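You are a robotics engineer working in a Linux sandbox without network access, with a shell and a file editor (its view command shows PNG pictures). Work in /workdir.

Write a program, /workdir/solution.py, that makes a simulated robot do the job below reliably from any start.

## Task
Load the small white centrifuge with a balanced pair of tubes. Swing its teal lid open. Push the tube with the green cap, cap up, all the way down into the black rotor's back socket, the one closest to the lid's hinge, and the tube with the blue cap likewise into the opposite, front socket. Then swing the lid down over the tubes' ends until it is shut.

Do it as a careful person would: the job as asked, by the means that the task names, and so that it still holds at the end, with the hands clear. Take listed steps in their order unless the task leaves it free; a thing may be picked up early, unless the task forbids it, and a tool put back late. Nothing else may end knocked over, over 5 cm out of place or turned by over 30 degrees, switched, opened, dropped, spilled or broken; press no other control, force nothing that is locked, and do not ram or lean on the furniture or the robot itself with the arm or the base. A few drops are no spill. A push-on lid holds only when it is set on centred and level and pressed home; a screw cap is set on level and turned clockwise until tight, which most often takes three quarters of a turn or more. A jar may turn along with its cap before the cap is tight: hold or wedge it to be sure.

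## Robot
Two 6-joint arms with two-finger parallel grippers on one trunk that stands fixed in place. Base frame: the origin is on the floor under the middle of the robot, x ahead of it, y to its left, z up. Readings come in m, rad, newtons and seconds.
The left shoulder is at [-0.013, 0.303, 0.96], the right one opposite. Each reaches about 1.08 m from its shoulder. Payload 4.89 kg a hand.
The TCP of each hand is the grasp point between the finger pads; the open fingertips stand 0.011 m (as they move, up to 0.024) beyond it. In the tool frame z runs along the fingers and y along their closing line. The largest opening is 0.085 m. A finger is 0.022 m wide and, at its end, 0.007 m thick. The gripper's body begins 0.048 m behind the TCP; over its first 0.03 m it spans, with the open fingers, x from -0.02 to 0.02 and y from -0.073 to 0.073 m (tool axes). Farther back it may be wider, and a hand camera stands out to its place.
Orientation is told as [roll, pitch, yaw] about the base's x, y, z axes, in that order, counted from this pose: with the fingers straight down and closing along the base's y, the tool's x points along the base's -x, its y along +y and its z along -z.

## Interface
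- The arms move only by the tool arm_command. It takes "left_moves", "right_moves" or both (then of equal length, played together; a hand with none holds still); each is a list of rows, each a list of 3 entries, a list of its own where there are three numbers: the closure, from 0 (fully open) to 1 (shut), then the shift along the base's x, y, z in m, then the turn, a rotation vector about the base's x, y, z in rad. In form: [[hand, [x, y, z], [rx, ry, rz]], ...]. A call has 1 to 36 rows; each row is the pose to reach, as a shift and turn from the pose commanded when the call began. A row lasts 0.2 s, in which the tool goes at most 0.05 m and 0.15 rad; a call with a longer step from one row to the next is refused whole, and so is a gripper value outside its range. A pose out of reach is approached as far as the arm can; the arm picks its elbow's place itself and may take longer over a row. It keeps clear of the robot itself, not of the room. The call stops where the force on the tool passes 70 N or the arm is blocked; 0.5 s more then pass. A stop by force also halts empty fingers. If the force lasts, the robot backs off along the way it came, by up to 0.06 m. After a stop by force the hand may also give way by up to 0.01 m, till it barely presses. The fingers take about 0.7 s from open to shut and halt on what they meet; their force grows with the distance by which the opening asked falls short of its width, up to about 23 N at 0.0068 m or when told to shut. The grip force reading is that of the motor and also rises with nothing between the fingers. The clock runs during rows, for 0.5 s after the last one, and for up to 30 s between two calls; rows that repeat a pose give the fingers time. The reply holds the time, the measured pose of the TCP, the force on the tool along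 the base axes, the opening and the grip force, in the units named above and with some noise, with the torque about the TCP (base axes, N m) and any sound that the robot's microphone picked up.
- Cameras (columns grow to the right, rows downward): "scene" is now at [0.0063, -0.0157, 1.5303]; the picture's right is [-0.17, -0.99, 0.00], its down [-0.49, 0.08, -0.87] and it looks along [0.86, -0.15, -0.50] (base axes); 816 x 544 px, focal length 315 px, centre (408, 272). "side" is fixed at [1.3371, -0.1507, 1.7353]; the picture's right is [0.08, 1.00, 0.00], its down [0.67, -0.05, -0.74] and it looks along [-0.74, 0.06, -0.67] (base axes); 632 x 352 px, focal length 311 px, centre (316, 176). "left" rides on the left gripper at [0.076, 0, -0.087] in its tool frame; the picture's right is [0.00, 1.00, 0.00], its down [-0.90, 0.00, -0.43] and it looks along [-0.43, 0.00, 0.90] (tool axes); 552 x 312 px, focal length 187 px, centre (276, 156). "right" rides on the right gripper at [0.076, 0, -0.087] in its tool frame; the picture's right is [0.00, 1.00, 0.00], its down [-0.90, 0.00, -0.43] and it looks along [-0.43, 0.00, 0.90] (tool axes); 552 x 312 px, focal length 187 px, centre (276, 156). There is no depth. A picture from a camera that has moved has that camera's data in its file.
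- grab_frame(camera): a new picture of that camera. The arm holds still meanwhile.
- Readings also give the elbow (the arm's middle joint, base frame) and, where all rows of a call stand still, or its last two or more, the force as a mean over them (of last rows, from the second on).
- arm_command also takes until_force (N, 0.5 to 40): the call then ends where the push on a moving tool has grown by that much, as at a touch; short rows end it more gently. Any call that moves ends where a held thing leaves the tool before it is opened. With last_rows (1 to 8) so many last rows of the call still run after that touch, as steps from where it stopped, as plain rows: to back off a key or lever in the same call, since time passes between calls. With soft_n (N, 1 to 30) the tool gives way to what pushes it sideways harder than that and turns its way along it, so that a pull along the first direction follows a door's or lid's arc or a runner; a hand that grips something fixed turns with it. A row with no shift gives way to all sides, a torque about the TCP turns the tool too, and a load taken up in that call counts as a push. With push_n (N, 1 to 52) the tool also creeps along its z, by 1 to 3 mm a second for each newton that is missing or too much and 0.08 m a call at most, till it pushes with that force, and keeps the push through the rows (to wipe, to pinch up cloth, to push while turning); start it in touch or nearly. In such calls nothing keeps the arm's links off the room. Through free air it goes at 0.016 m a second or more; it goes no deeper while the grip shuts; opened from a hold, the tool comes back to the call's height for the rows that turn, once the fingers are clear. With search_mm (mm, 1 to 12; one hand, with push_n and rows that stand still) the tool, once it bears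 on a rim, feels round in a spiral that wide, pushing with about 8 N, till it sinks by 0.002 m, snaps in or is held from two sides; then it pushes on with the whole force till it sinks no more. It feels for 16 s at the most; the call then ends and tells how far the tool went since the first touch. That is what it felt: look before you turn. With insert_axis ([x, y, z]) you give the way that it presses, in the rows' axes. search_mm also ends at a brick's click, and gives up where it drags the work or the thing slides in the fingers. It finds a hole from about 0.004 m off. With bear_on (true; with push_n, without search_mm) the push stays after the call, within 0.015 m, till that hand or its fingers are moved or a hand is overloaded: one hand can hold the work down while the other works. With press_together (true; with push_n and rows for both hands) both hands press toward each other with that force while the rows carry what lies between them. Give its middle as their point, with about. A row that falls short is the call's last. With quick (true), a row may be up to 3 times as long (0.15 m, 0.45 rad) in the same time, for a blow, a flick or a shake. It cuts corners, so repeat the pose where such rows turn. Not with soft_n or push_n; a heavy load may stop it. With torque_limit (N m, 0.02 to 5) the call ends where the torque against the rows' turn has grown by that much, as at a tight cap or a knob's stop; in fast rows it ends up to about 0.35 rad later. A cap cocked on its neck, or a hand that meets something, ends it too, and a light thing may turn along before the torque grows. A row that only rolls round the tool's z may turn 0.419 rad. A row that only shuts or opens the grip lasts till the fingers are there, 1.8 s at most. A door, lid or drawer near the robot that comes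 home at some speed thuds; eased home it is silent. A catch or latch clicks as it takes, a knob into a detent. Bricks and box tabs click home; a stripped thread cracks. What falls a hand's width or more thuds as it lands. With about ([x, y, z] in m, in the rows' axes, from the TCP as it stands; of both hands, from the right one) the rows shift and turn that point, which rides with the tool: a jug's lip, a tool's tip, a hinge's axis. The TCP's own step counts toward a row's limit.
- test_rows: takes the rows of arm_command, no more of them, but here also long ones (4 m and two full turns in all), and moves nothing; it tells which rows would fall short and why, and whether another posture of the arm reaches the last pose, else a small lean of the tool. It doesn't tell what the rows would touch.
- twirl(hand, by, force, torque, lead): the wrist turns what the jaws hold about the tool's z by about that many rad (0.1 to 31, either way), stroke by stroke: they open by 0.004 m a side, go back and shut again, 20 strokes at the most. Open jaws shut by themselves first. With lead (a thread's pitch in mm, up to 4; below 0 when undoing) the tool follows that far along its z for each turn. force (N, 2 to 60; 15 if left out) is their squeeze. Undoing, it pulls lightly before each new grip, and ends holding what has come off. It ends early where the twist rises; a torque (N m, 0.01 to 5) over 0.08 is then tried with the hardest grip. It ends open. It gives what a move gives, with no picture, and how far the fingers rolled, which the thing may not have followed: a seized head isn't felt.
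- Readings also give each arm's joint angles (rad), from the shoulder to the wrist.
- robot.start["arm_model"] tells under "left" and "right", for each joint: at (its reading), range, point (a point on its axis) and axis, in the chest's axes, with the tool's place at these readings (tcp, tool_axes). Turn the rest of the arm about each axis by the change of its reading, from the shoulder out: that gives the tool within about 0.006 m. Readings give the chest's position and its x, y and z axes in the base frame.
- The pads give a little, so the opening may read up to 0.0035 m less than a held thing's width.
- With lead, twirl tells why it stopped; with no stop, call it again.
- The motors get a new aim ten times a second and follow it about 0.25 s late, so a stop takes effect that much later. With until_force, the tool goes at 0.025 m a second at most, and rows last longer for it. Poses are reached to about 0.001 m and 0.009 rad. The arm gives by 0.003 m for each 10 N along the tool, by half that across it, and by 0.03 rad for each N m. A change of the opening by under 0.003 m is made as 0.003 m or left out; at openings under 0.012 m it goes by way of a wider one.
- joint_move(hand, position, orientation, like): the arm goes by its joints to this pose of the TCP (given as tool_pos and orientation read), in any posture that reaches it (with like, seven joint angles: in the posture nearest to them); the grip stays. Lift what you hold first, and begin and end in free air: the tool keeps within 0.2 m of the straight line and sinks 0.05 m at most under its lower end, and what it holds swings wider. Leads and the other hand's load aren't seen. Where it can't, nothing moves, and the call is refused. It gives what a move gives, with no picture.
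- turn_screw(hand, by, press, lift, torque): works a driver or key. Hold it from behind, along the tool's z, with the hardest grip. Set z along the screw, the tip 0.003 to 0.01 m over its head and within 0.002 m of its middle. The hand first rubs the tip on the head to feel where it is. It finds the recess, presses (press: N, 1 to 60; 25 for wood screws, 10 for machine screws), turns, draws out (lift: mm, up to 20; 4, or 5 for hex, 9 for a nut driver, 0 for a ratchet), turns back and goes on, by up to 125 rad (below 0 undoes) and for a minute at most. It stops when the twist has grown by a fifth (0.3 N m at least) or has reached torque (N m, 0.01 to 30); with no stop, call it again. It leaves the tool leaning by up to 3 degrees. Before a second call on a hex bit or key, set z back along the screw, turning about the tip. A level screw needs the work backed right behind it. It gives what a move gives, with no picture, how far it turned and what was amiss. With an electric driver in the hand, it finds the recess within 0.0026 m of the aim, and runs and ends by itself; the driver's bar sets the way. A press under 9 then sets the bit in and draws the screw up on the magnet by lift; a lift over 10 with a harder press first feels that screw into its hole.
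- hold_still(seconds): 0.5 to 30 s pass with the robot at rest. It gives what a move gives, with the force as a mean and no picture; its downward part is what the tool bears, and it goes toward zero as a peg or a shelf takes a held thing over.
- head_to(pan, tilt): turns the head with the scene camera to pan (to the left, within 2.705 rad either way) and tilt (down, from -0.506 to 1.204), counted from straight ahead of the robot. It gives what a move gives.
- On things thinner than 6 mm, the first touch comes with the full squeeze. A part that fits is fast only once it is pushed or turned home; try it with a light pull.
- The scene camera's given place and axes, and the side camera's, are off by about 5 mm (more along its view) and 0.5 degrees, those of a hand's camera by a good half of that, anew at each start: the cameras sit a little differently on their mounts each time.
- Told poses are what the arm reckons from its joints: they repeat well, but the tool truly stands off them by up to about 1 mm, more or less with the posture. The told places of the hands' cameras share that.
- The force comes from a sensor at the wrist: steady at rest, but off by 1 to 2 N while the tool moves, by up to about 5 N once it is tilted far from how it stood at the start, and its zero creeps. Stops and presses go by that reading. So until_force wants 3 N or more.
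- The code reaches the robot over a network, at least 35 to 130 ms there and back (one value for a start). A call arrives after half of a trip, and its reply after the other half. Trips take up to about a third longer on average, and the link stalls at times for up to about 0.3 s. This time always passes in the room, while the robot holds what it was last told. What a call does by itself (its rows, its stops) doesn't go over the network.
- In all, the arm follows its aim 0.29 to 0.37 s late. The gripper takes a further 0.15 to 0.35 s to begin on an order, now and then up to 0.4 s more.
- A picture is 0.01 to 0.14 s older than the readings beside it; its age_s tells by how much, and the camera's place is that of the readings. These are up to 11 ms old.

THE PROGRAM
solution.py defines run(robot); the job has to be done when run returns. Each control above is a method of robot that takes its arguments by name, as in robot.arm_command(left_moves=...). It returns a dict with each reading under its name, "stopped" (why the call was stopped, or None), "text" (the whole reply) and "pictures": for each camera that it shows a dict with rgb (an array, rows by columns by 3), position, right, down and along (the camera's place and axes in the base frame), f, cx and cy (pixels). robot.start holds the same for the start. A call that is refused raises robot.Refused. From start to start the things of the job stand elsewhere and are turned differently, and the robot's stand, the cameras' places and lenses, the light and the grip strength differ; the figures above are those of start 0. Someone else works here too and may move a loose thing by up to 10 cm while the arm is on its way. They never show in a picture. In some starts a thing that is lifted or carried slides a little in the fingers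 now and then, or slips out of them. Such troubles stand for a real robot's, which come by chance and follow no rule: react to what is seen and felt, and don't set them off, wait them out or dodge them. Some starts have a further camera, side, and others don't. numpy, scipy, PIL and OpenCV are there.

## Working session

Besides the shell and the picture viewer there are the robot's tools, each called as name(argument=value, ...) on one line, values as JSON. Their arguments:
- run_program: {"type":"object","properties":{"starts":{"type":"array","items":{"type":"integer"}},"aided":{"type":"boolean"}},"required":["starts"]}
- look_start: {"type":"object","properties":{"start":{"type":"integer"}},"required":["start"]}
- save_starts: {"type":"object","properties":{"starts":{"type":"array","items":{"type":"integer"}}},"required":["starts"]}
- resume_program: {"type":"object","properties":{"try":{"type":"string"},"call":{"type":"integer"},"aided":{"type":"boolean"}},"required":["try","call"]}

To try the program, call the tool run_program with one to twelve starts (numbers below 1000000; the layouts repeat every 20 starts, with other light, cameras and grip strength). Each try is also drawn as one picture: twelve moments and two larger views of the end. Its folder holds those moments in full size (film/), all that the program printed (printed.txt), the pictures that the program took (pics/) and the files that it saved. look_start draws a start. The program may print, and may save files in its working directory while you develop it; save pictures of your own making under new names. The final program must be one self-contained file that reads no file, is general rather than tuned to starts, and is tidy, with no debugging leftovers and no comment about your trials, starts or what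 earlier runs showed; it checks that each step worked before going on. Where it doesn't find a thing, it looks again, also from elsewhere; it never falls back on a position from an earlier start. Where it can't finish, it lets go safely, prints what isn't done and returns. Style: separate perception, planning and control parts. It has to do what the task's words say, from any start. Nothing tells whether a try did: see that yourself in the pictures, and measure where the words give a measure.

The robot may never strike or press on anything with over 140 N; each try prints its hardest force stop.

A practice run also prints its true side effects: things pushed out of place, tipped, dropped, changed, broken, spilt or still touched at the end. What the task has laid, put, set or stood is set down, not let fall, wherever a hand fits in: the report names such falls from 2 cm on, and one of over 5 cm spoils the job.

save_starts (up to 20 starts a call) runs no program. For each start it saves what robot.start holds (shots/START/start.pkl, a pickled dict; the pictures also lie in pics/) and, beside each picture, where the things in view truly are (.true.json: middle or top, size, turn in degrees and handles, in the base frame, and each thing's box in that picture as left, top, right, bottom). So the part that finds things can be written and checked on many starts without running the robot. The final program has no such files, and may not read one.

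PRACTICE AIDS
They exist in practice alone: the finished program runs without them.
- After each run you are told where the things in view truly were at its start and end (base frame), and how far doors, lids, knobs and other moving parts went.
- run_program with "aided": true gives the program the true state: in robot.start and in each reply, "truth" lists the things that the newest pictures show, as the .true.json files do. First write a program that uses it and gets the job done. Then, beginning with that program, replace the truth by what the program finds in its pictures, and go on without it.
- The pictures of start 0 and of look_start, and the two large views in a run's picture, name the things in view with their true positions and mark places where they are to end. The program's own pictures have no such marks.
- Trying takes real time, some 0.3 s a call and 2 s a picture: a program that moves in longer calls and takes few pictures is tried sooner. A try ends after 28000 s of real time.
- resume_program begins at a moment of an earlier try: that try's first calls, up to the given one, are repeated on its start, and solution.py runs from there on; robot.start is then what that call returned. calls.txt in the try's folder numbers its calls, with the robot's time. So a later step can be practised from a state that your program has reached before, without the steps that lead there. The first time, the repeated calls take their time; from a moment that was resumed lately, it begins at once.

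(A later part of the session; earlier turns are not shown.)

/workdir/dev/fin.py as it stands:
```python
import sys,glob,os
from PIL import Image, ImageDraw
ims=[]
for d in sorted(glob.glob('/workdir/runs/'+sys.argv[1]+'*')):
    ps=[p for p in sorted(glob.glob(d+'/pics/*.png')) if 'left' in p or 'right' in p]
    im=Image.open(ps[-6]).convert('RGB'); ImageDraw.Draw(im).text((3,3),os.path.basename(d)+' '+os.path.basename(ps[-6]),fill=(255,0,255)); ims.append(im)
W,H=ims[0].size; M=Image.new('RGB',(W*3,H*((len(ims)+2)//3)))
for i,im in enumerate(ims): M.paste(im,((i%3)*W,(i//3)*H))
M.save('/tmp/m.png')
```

View /tmp/m2.png

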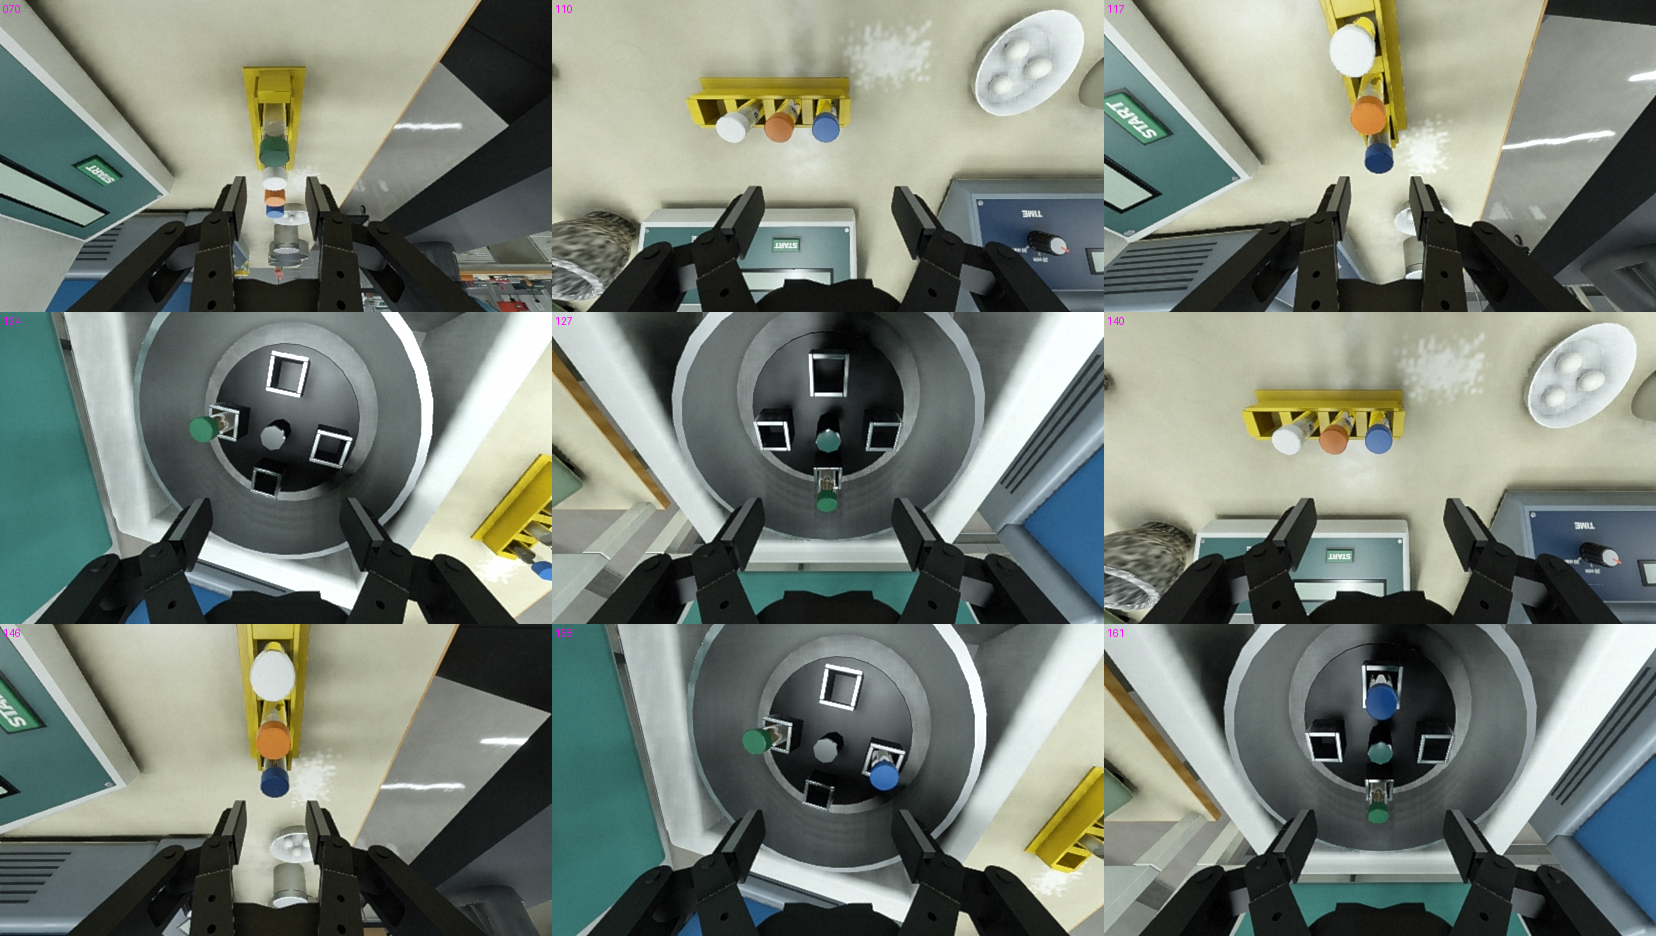

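run_program(starts=[210,211,212,213,214,215,216,217,218,219], aided=false)

```text
start 210: the program ran to its end; ended at 260 s after 134 calls; force stops 0; side effects: none; picture: runs/032_start210/film.png
truly, at the start (base frame, m): centrifuge lid middle [0.885, -0.1, 0.957], turned to -0.0 degrees (shut 0.0, open 95.0); suspension tube middle [0.47, -0.073, 0.787], turned 180.0 degrees; suspension tube middle [0.47, 0.047, 0.787], turned 180.0 degrees
truly, at the end (base frame, m): centrifuge lid middle [0.885, -0.1, 0.957], turned to 0.0 degrees (shut 0.0, open 95.0); suspension tube middle [0.943, -0.103, 0.892], turned 90.0 degrees; suspension tube middle [0.819, -0.102, 0.892], turned 101.0 degrees; centrifuge timer dial middle [0.677, -0.17, 0.826], turned to 0.0 degrees (shut 0.0, open 120.0); centrifuge start key middle [0.664, -0.04, 0.802], slid to -0.0 (shut 0.0, open 0.003); suspension tube middle [0.47, -0.033, 0.787], turned 162.0 degrees; suspension tube middle [0.47, 0.007, 0.787], turned -170.0 degrees; spin rack middle [0.47, -0.013, 0.76], turned -90.0 degrees; mortar middle [0.7, -0.38, 0.785], turned 180.0 degrees; pestle middle [0.45, -0.36, 0.759], turned -70.0 degrees
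truly, parts that move: centrifuge lid turns from 0 (shut) to 95 (open) degrees: -0 at the start, -0 to 88.8 on the way, 0 at the end; centrifuge timer dial turns from 0 (shut) to 120 (open) degrees: 0 at the start, 0 to 0 on the way, 0 at the end; centrifuge start key slides from 0 (shut) to 3 (open) mm: -0 at the start, -0 to -0 on the way, -0 at the end; planetary mill timer dial turns from 0 (shut) to 120 (open) degrees: 0 at the start, 0 to 0 on the way, 0 at the end; powder bench breaker lever turns from -28 (shut) to 28 (open) degrees: 28 at the start, 28 to 28 on the way, 28 at the end; centrifuge rotor turns from 0 (shut) to 360 (open) degrees: 0 at the start, -0.5 to 0.5 on the way, -0.5 at the end; milling pedestal second drawer slides from 0 (shut) to 330 (open) mm: 0 at the start, 0 to 0 on the way, 0 at the end; centrifuge power switch turns from -7 (shut) to 7 (open) degrees: -7 at the start, -7 to -7 on the way, -7 at the end

start 211: the program ran to its end; ended at 262 s after 133 calls; force stops 0; side effects: none; picture: runs/032_start211/film.png
truly, at the start (base frame, m): centrifuge lid middle [0.885, -0.1, 0.957], turned to -0.0 degrees (shut 0.0, open 95.0); suspension tube middle [0.378, -0.14, 0.787], turned 180.0 degrees; suspension tube middle [0.378, -0.02, 0.787], turned 180.0 degrees
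truly, at the end (base frame, m): centrifuge lid middle [0.885, -0.1, 0.957], turned to -0.0 degrees (shut 0.0, open 95.0); suspension tube middle [0.94, -0.101, 0.892], turned 97.0 degrees; suspension tube middle [0.817, -0.098, 0.892], turned 104.0 degrees; centrifuge timer dial middle [0.677, -0.17, 0.826], turned to -0.0 degrees (shut 0.0, open 120.0); centrifuge start key middle [0.664, -0.04, 0.802], slid to -0.0 (shut 0.0, open 0.003); suspension tube middle [0.378, -0.1, 0.787], turned 162.0 degrees; suspension tube middle [0.378, -0.06, 0.787], turned -170.0 degrees; spin rack middle [0.378, -0.08, 0.76], turned -90.0 degrees; mortar middle [0.7, -0.38, 0.785], turned 180.0 degrees; pestle middle [0.45, -0.36, 0.759], turned -70.0 degrees
truly, parts that move: centrifuge lid turns from 0 (shut) to 95 (open) degrees: -0 at the start, -0 to 87.3 on the way, -0 at the end; centrifuge timer dial turns from 0 (shut) to 120 (open) degrees: -0 at the start, -0 to -0 on the way, -0 at the end; centrifuge start key slides from 0 (shut) to 3 (open) mm: -0 at the start, -0 to -0 on the way, -0 at the end; planetary mill timer dial turns from 0 (shut) to 120 (open) degrees: 0 at the start, 0 to 0 on the way, 0 at the end; centrifuge rotor turns from 0 (shut) to 360 (open) degrees: 0 at the start, -1.2 to 0 on the way, -1.2 at the end; milling pedestal second drawer slides from 0 (shut) to 330 (open) mm: 0 at the start, 0 to 0 on the way, 0 at the end

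start 212: the program ran to its end; ended at 265 s after 134 calls; force stops 0; side effects: none; picture: runs/032_start212/film.png
truly, at the start (base frame, m): centrifuge lid middle [0.885, -0.1, 0.957], turned to -0.0 degrees (shut 0.0, open 95.0); suspension tube middle [0.615, -0.14, 0.787], turned 180.0 degrees; suspension tube middle [0.615, -0.02, 0.787], turned 180.0 degrees
truly, at the end (base frame, m): centrifuge lid middle [0.885, -0.1, 0.957], turned to 0.0 degrees (shut 0.0, open 95.0); suspension tube middle [0.942, -0.101, 0.892], turned -101.0 degrees; suspension tube middle [0.819, -0.099, 0.892], turned 89.0 degrees; centrifuge timer dial middle [0.677, -0.17, 0.826], turned to 0.0 degrees (shut 0.0, open 120.0); suspension tube middle [0.615, -0.1, 0.787], turned 162.0 degrees; centrifuge start key middle [0.664, -0.04, 0.802], slid to -0.0 (shut 0.0, open 0.003); suspension tube middle [0.615, -0.06, 0.787], turned -170.0 degrees; spin rack middle [0.615, -0.08, 0.76], turned -90.0 degrees; mortar middle [0.7, -0.38, 0.785], turned 180.0 degrees; pestle middle [0.45, -0.36, 0.759], turned -70.0 degrees
truly, parts that move: centrifuge lid turns from 0 (shut) to 95 (open) degrees: -0 at the start, -0 to 87.9 on the way, 0 at the end; centrifuge timer dial turns from 0 (shut) to 120 (open) degrees: 0 at the start, 0 to 0 on the way, 0 at the end; centrifuge start key slides from 0 (shut) to 3 (open) mm: -0 at the start, -0 to -0 on the way, -0 at the end; planetary mill timer dial turns from 0 (shut) to 120 (open) degrees: -0 at the start, -0 to -0 on the way, -0 at the end; centrifuge rotor turns from 0 (shut) to 360 (open) degrees: 0 at the start, -0.9 to 0 on the way, -0.9 at the end; milling pedestal second drawer slides from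 0 (shut) to 330 (open) mm: 0 at the start, 0 to 0 on the way, 0 at the end

start 213: the program ran to its end; ended at 257 s after 133 calls; force stops 0; side effects: none; picture: runs/032_start213/film.png
truly, at the start (base frame, m): centrifuge lid middle [0.885, -0.15, 0.957], turned to -0.0 degrees (shut 0.0, open 95.0); suspension tube middle [0.547, -0.19, 0.787], turned 180.0 degrees; suspension tube middle [0.547, -0.07, 0.787], turned 180.0 degrees
truly, at the end (base frame, m): centrifuge lid middle [0.885, -0.15, 0.957], turned to 0.0 degrees (shut 0.0, open 95.0); suspension tube middle [0.941, -0.152, 0.892], turned -101.0 degrees; suspension tube middle [0.818, -0.152, 0.892], turned 90.0 degrees; centrifuge timer dial middle [0.677, -0.22, 0.826], turned to 0.0 degrees (shut 0.0, open 120.0); suspension tube middle [0.547, -0.15, 0.787], turned 162.0 degrees; centrifuge start key middle [0.664, -0.09, 0.802], slid to -0.0 (shut 0.0, open 0.003); suspension tube middle [0.547, -0.11, 0.787], turned -170.0 degrees; spin rack middle [0.547, -0.13, 0.76], turned -90.0 degrees; mortar middle [0.7, -0.43, 0.785], turned 180.0 degrees; pestle middle [0.45, -0.41, 0.759], turned -70.0 degrees
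truly, parts that move: centrifuge lid turns from 0 (shut) to 95 (open) degrees: -0 at the start, -0 to 87.8 on the way, 0 at the end; centrifuge timer dial turns from 0 (shut) to 120 (open) degrees: 0 at the start, 0 to 0 on the way, 0 at the end; centrifuge start key slides from 0 (shut) to 3 (open) mm: -0 at the start, -0 to -0 on the way, -0 at the end; planetary mill timer dial turns from 0 (shut) to 120 (open) degrees: 0 at the start, 0 to 0 on the way, 0 at the end; centrifuge rotor turns from 0 (shut) to 360 (open) degrees: 0 at the start, -0.4 to 0.2 on the way, -0.4 at the end; milling pedestal second drawer slides from 0 (shut) to 330 (open) mm: 0 at the start, 0 to 0 on the way, 0 at the end

start 214: the program ran to its end; ended at 268 s after 134 calls; force stops 0; side effects: none; picture: runs/032_start214/film.png
truly, at the start (base frame, m): centrifuge lid middle [0.885, -0.15, 0.957], turned to -0.0 degrees (shut 0.0, open 95.0); suspension tube middle [0.346, -0.19, 0.787], turned 180.0 degrees; suspension tube middle [0.346, -0.07, 0.787], turned 180.0 degrees
truly, at the end (base frame, m): centrifuge lid middle [0.885, -0.15, 0.957], turned to 0.0 degrees (shut 0.0, open 95.0); suspension tube middle [0.941, -0.152, 0.892], turned 88.0 degrees; suspension tube middle [0.818, -0.148, 0.892], turned 100.0 degrees; centrifuge timer dial middle [0.677, -0.22, 0.826], turned to -0.0 degrees (shut 0.0, open 120.0); centrifuge start key middle [0.664, -0.09, 0.802], slid to -0.0 (shut 0.0, open 0.003); suspension tube middle [0.346, -0.15, 0.787], turned 162.0 degrees; suspension tube middle [0.346, -0.11, 0.787], turned -170.0 degrees; mortar middle [0.7, -0.43, 0.785], turned 180.0 degrees; centrifuge power switch middle [0.8, 0.018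, 0.795], turned to -7.0 degrees (shut -7.0, open 7.0); spin rack middle [0.346, -0.13, 0.76], turned -90.0 degrees; pestle middle [0.45, -0.41, 0.759], turned -70.0 degrees
truly, parts that move: centrifuge lid turns from 0 (shut) to 95 (open) degrees: -0 at the start, -0 to 88.1 on the way, 0 at the end; centrifuge timer dial turns from 0 (shut) to 120 (open) degrees: -0 at the start, -0 to -0 on the way, -0 at the end; centrifuge start key slides from 0 (shut) to 3 (open) mm: -0 at the start, -0 to -0 on the way, -0 at the end; centrifuge power switch turns from -7 (shut) to 7 (open) degrees: -7 at the start, -7 to -7 on the way, -7 at the end; planetary mill timer dial turns from 0 (shut) to 120 (open) degrees: 0 at the start, 0 to 0 on the way, 0 at the end; centrifuge rotor turns from 0 (shut) to 360 (open) degrees: 0 at the start, -1.8 to 0 on the way, -1.8 at the end

start 215: the program ran to its end; ended at 259 s after 133 calls; force stops 0; side effects: none; picture: runs/032_start215/film.png
truly, at the start (base frame, m): centrifuge lid middle [0.885, -0.1, 0.957], turned to -0.0 degrees (shut 0.0, open 95.0); suspension tube middle [0.47, -0.109, 0.787], turned 180.0 degrees; suspension tube middle [0.47, 0.011, 0.787], turned 180.0 degrees
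truly, at the end (base frame, m): centrifuge lid middle [0.885, -0.1, 0.957], turned to 0.0 degrees (shut 0.0, open 95.0); suspension tube middle [0.942, -0.102, 0.892], turned 89.0 degrees; suspension tube middle [0.817, -0.099, 0.892], turned 101.0 degrees; centrifuge timer dial middle [0.677, -0.17, 0.826], turned to 0.0 degrees (shut 0.0, open 120.0); centrifuge start key middle [0.664, -0.04, 0.802], slid to -0.0 (shut 0.0, open 0.003); suspension tube middle [0.47, -0.069, 0.787], turned 162.0 degrees; suspension tube middle [0.47, -0.029, 0.787], turned -170.0 degrees; spin rack middle [0.47, -0.049, 0.76], turned -90.0 degrees; mortar middle [0.7, -0.38, 0.785], turned 180.0 degrees; centrifuge power switch middle [0.8, 0.068, 0.795], turned to -7.0 degrees (shut -7.0, open 7.0); pestle middle [0.45, -0.36, 0.759], turned -70.0 degrees
truly, parts that move: centrifuge lid turns from 0 (shut) to 95 (open) degrees: -0 at the start, -0 to 88.2 on the way, 0 at the end; centrifuge timer dial turns from 0 (shut) to 120 (open) degrees: 0 at the start, 0 to 0 on the way, 0 at the end; centrifuge start key slides from 0 (shut) to 3 (open) mm: -0 at the start, -0 to -0 on the way, -0 at the end; centrifuge power switch turns from -7 (shut) to 7 (open) degrees: -7 at the start, -7 to -7 on the way, -7 at the end; planetary mill timer dial turns from 0 (shut) to 120 (open) degrees: 0 at the start, 0 to 0 on the way, 0 at the end; powder bench breaker lever turns from -28 (shut) to 28 (open) degrees: 28 at the start, 28 to 28 on the way, 28 at the end; centrifuge rotor turns from 0 (shut) to 360 (open) degrees: 0 at the start, -0.4 to 0 on the way, -0.4 at the end; milling pedestal second drawer slides from 0 (shut) to 330 (open) mm: 0 at the start, 0 to 0 on the way, 0 at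 the end

start 216: the program ran to its end; ended at 270 s after 133 calls; force stops 0; side effects: none; picture: runs/032_start216/film.png
truly, at the start (base frame, m): centrifuge lid middle [0.885, -0.15, 0.957], turned to -0.0 degrees (shut 0.0, open 95.0); suspension tube middle [0.565, -0.19, 0.787], turned -180.0 degrees; suspension tube middle [0.565, -0.07, 0.787], turned -180.0 degrees
truly, at the end (base frame, m): centrifuge lid middle [0.885, -0.15, 0.957], turned to 0.0 degrees (shut 0.0, open 95.0); suspension tube middle [0.94, -0.151, 0.892], turned -104.0 degrees; suspension tube middle [0.82, -0.151, 0.892], turned 104.0 degrees; centrifuge timer dial middle [0.677, -0.22, 0.826], turned to -0.0 degrees (shut 0.0, open 120.0); suspension tube middle [0.565, -0.15, 0.787], turned 162.0 degrees; centrifuge start key middle [0.664, -0.09, 0.802], slid to -0.0 (shut 0.0, open 0.003); suspension tube middle [0.565, -0.11, 0.787], turned -170.0 degrees; spin rack middle [0.565, -0.13, 0.76], turned -90.0 degrees; mortar middle [0.7, -0.43, 0.785], turned 180.0 degrees; centrifuge power switch middle [0.8, 0.019, 0.795], turned to -7.0 degrees (shut -7.0, open 7.0); pestle middle [0.45, -0.41, 0.759], turned -70.0 degrees
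truly, parts that move: centrifuge lid turns from 0 (shut) to 95 (open) degrees: -0 at the start, -0 to 88.6 on the way, 0 at the end; centrifuge timer dial turns from 0 (shut) to 120 (open) degrees: -0 at the start, -0 to -0 on the way, -0 at the end; centrifuge start key slides from 0 (shut) to 3 (open) mm: -0 at the start, -0 to -0 on the way, -0 at the end; centrifuge power switch turns from -7 (shut) to 7 (open) degrees: -7 at the start, -7 to -7 on the way, -7 at the end; planetary mill timer dial turns from 0 (shut) to 120 (open) degrees: 0 at the start, 0 to 0 on the way, 0 at the end; powder bench breaker lever turns from -28 (shut) to 28 (open) degrees: 28 at the start, 28 to 28 on the way, 28 at the end; powder bench breaker test key slides from 0 (shut) to 3 (open) mm: -0 at the start, -0 to -0 on the way, -0 at the end; centrifuge rotor turns from 0 (shut) to 360 (open) degrees: 0 at the start, -0.2 to 0 on the way, -0.2 at the end

start 217: the program ran to its end; ended at 261 s after 134 calls; force stops 0; side effects: none; picture: runs/032_start217/film.png
truly, at the start (base frame, m): centrifuge lid middle [0.885, 0.15, 0.957], turned to -0.0 degrees (shut 0.0, open 95.0); suspension tube middle [0.47, 0.03, 0.787], turned 180.0 degrees; suspension tube middle [0.47, 0.15, 0.787], turned 180.0 degrees
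truly, at the end (base frame, m): centrifuge lid middle [0.885, 0.15, 0.957], turned to -0.0 degrees (shut 0.0, open 95.0); suspension tube middle [0.942, 0.148, 0.892], turned -85.0 degrees; suspension tube middle [0.819, 0.15, 0.892], turned 100.0 degrees; centrifuge timer dial middle [0.677, 0.08, 0.826], turned to 0.0 degrees (shut 0.0, open 120.0); centrifuge start key middle [0.664, 0.21, 0.802], slid to -0.0 (shut 0.0, open 0.003); suspension tube middle [0.47, 0.11, 0.787], turned -170.0 degrees; suspension tube middle [0.47, 0.07, 0.787], turned 162.0 degrees; spin rack middle [0.47, 0.09, 0.76], turned -90.0 degrees; planetary mill timer dial middle [0.617, 0.54, 0.833], turned to -0.0 degrees (shut 0.0, open 120.0)
truly, parts that move: centrifuge lid turns from 0 (shut) to 95 (open) degrees: -0 at the start, -0 to 88.4 on the way, -0 at the end; centrifuge timer dial turns from 0 (shut) to 120 (open) degrees: 0 at the start, 0 to 0 on the way, 0 at the end; centrifuge start key slides from 0 (shut) to 3 (open) mm: -0 at the start, -0 to -0 on the way, -0 at the end; planetary mill timer dial turns from 0 (shut) to 120 (open) degrees: -0 at the start, -0 to -0 on the way, -0 at the end; powder bench breaker lever turns from -28 (shut) to 28 (open) degrees: 28 at the start, 28 to 28 on the way, 28 at the end; centrifuge rotor turns from 0 (shut) to 360 (open) degrees: 0 at the start, -0.4 to 0 on the way, -0.4 at the end; milling pedestal second drawer slides from 0 (shut) to 330 (open) mm: 0 at the start, 0 to 0 on the way, 0 at the end

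start 218: the program ran to its end; ended at 265 s after 133 calls; force stops 0; side effects: none; picture: runs/032_start218/film.png
truly, at the start (base frame, m): centrifuge lid middle [0.885, -0.05, 0.957], turned to -0.0 degrees (shut 0.0, open 95.0); suspension tube middle [0.381, -0.09, 0.787], turned 180.0 degrees; suspension tube middle [0.381, 0.03, 0.787], turned 180.0 degrees
truly, at the end (base frame, m): centrifuge lid middle [0.885, -0.05, 0.957], turned to -0.0 degrees (shut 0.0, open 95.0); suspension tube middle [0.941, -0.051, 0.892], turned 89.0 degrees; suspension tube middle [0.818, -0.048, 0.892], turned 105.0 degrees; centrifuge timer dial middle [0.677, -0.12, 0.826], turned to 0.0 degrees (shut 0.0, open 120.0); centrifuge start key middle [0.664, 0.01, 0.802], slid to -0.0 (shut 0.0, open 0.003); suspension tube middle [0.381, -0.05, 0.787], turned 162.0 degrees; suspension tube middle [0.381, -0.01, 0.787], turned -170.0 degrees; spin rack middle [0.381, -0.03, 0.76], turned -90.0 degrees; mortar middle [0.7, -0.33, 0.785], turned 180.0 degrees; pestle middle [0.45, -0.31, 0.759], turned -70.0 degrees
truly, parts that move: centrifuge lid turns from 0 (shut) to 95 (open) degrees: -0 at the start, -0 to 85.7 on the way, -0 at the end; centrifuge timer dial turns from 0 (shut) to 120 (open) degrees: 0 at the start, 0 to 0 on the way, 0 at the end; centrifuge start key slides from 0 (shut) to 3 (open) mm: -0 at the start, -0 to -0 on the way, -0 at the end; planetary mill timer dial turns from 0 (shut) to 120 (open) degrees: 0 at the start, 0 to 0 on the way, 0 at the end; centrifuge rotor turns from 0 (shut) to 360 (open) degrees: 0 at the start, -0.8 to 0 on the way, -0.8 at the end; milling pedestal second drawer slides from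 0 (shut) to 330 (open) mm: 0 at the start, 0 to 0 on the way, 0 at the end

start 219: the program ran to its end; ended at 272 s after 135 calls; force stops 0; side effects: none; picture: runs/032_start219/film.png
truly, at the start (base frame, m): centrifuge lid middle [0.885, -0.1, 0.957], turned to -0.0 degrees (shut 0.0, open 95.0); suspension tube middle [0.47, -0.228, 0.787], turned -180.0 degrees; suspension tube middle [0.47, -0.108, 0.787], turned -180.0 degrees
truly, at the end (base frame, m): centrifuge lid middle [0.885, -0.1, 0.957], turned to 0.0 degrees (shut 0.0, open 95.0); suspension tube middle [0.94, -0.101, 0.892], turned -86.0 degrees; suspension tube middle [0.817, -0.101, 0.892], turned 101.0 degrees; centrifuge timer dial middle [0.677, -0.17, 0.826], turned to -0.0 degrees (shut 0.0, open 120.0); centrifuge start key middle [0.664, -0.04, 0.802], slid to -0.0 (shut 0.0, open 0.003); suspension tube middle [0.47, -0.148, 0.787], turned -170.0 degrees; suspension tube middle [0.47, -0.188, 0.787], turned 162.0 degrees; spin rack middle [0.47, -0.168, 0.76], turned -90.0 degrees; mortar middle [0.7, -0.38, 0.785], turned 180.0 degrees; pestle middle [0.45, -0.36, 0.759], turned -70.0 degrees
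truly, parts that move: centrifuge lid turns from 0 (shut) to 95 (open) degrees: -0 at the start, -0 to 88.4 on the way, 0 at the end; centrifuge timer dial turns from 0 (shut) to 120 (open) degrees: -0 at the start, -0 to -0 on the way, -0 at the end; centrifuge start key slides from 0 (shut) to 3 (open) mm: -0 at the start, -0 to -0 on the way, -0 at the end; planetary mill timer dial turns from 0 (shut) to 120 (open) degrees: 0 at the start, 0 to 0 on the way, 0 at the end; powder bench breaker lever turns from -28 (shut) to 28 (open) degrees: 28 at the start, 28 to 28 on the way, 28 at the end; centrifuge rotor turns from 0 (shut) to 360 (open) degrees: 0 at the start, -0.9 to 0.3 on the way, -0.9 at the end; milling pedestal second drawer slides from 0 (shut) to 330 (open) mm: 0 at the start, 0 to 0 on the way, 0 at the end
```

```bash
cd /workdir; python3 dev/fin.py 032; for d in runs/03[12]_*; do cmp -s $d/solution.py solution.py || echo "differs $d"; [ -s $d/printed.txt ] && echo "printed $d: $(cat $d/printed.txt)"; done; echo checked; grep -n '#' solution.py | grep -v '====='
```

```text
checked
20:# Sizes of the things. The centrifuge's frame has its origin in the middle of the hinge,
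21:# x toward the back and z up.
119:# Perception
590:# Planning
939:    # ---- the lid
969:    # ---- views of the rotor and the bench
1004:    # ---- grips on a tube
1089:    # ---- nudges, for a lying tube that no grip suits
1112:# Control
1244:    # ---- the centrifuge and its lid
1363:    # ---- finding the rotor and the tubes
1415:    # ---- handling the tubes
```

View /tmp/m.png

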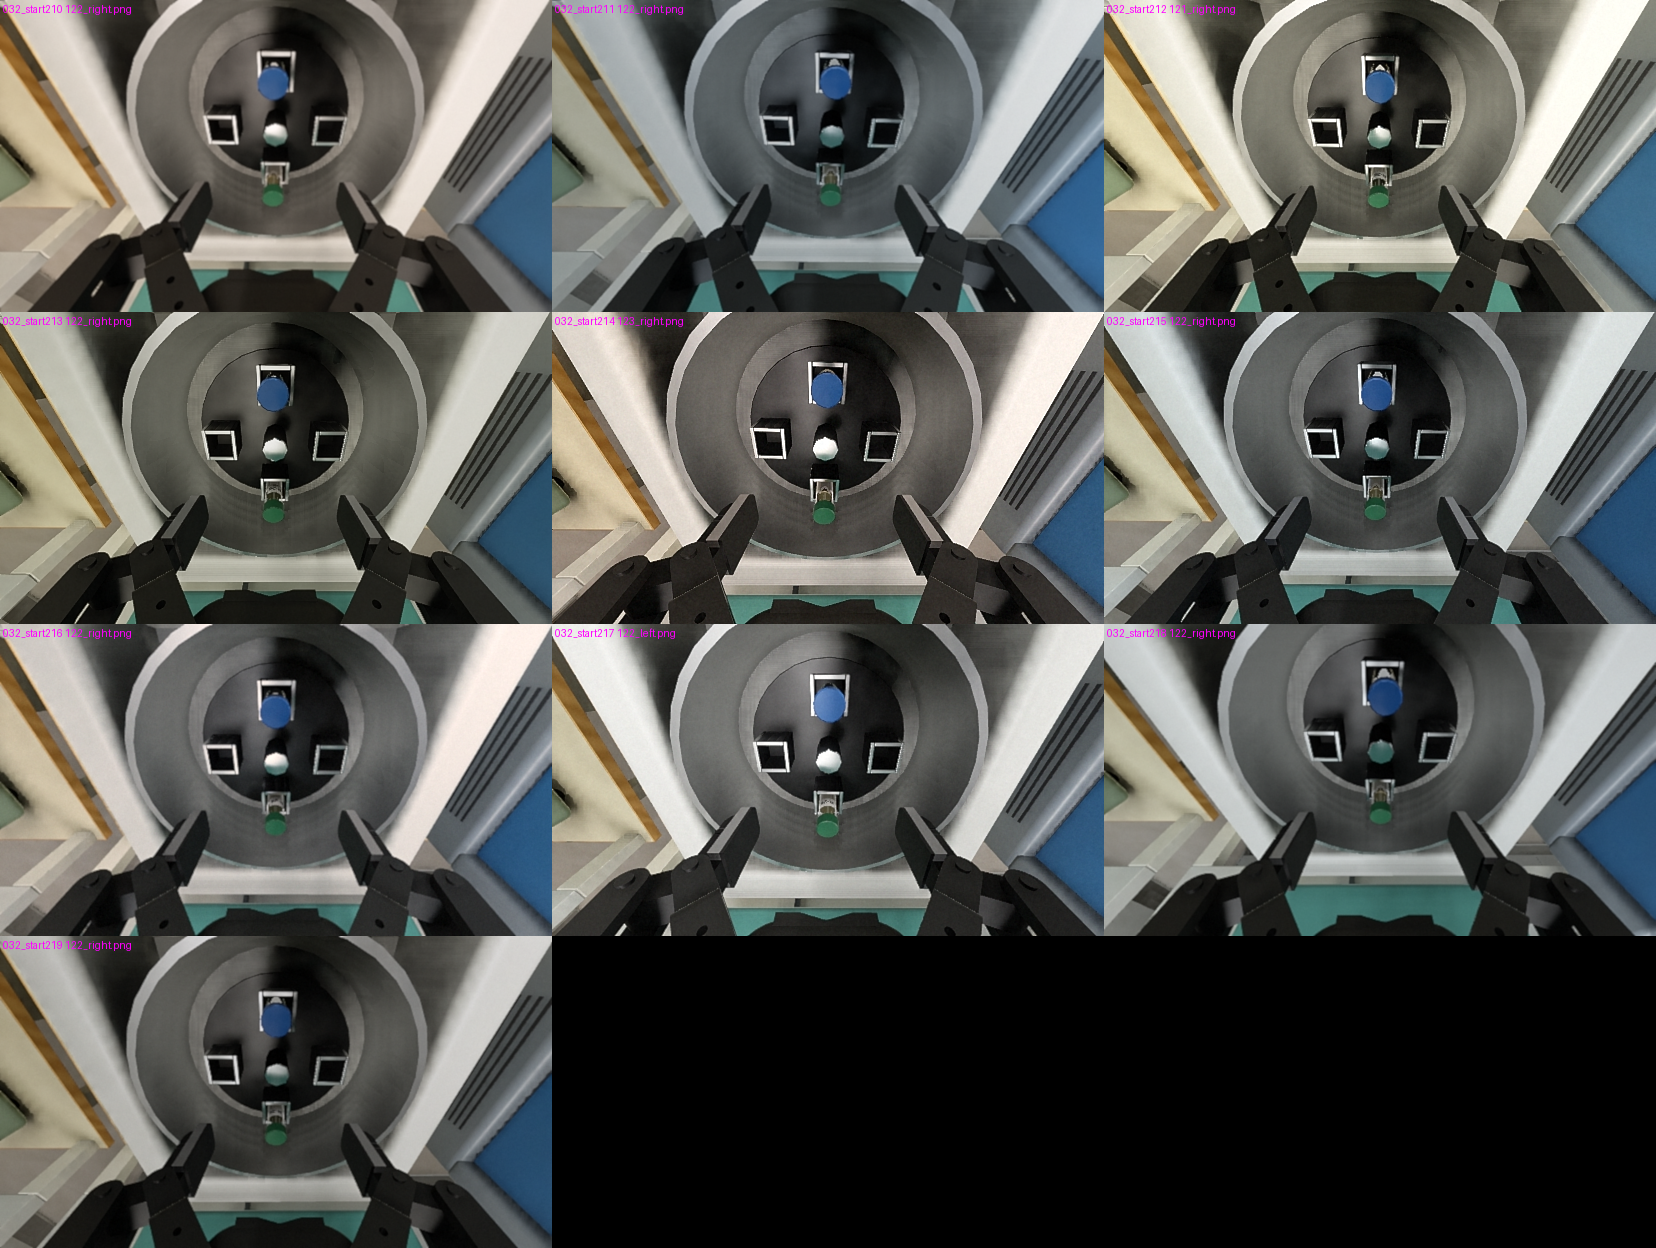

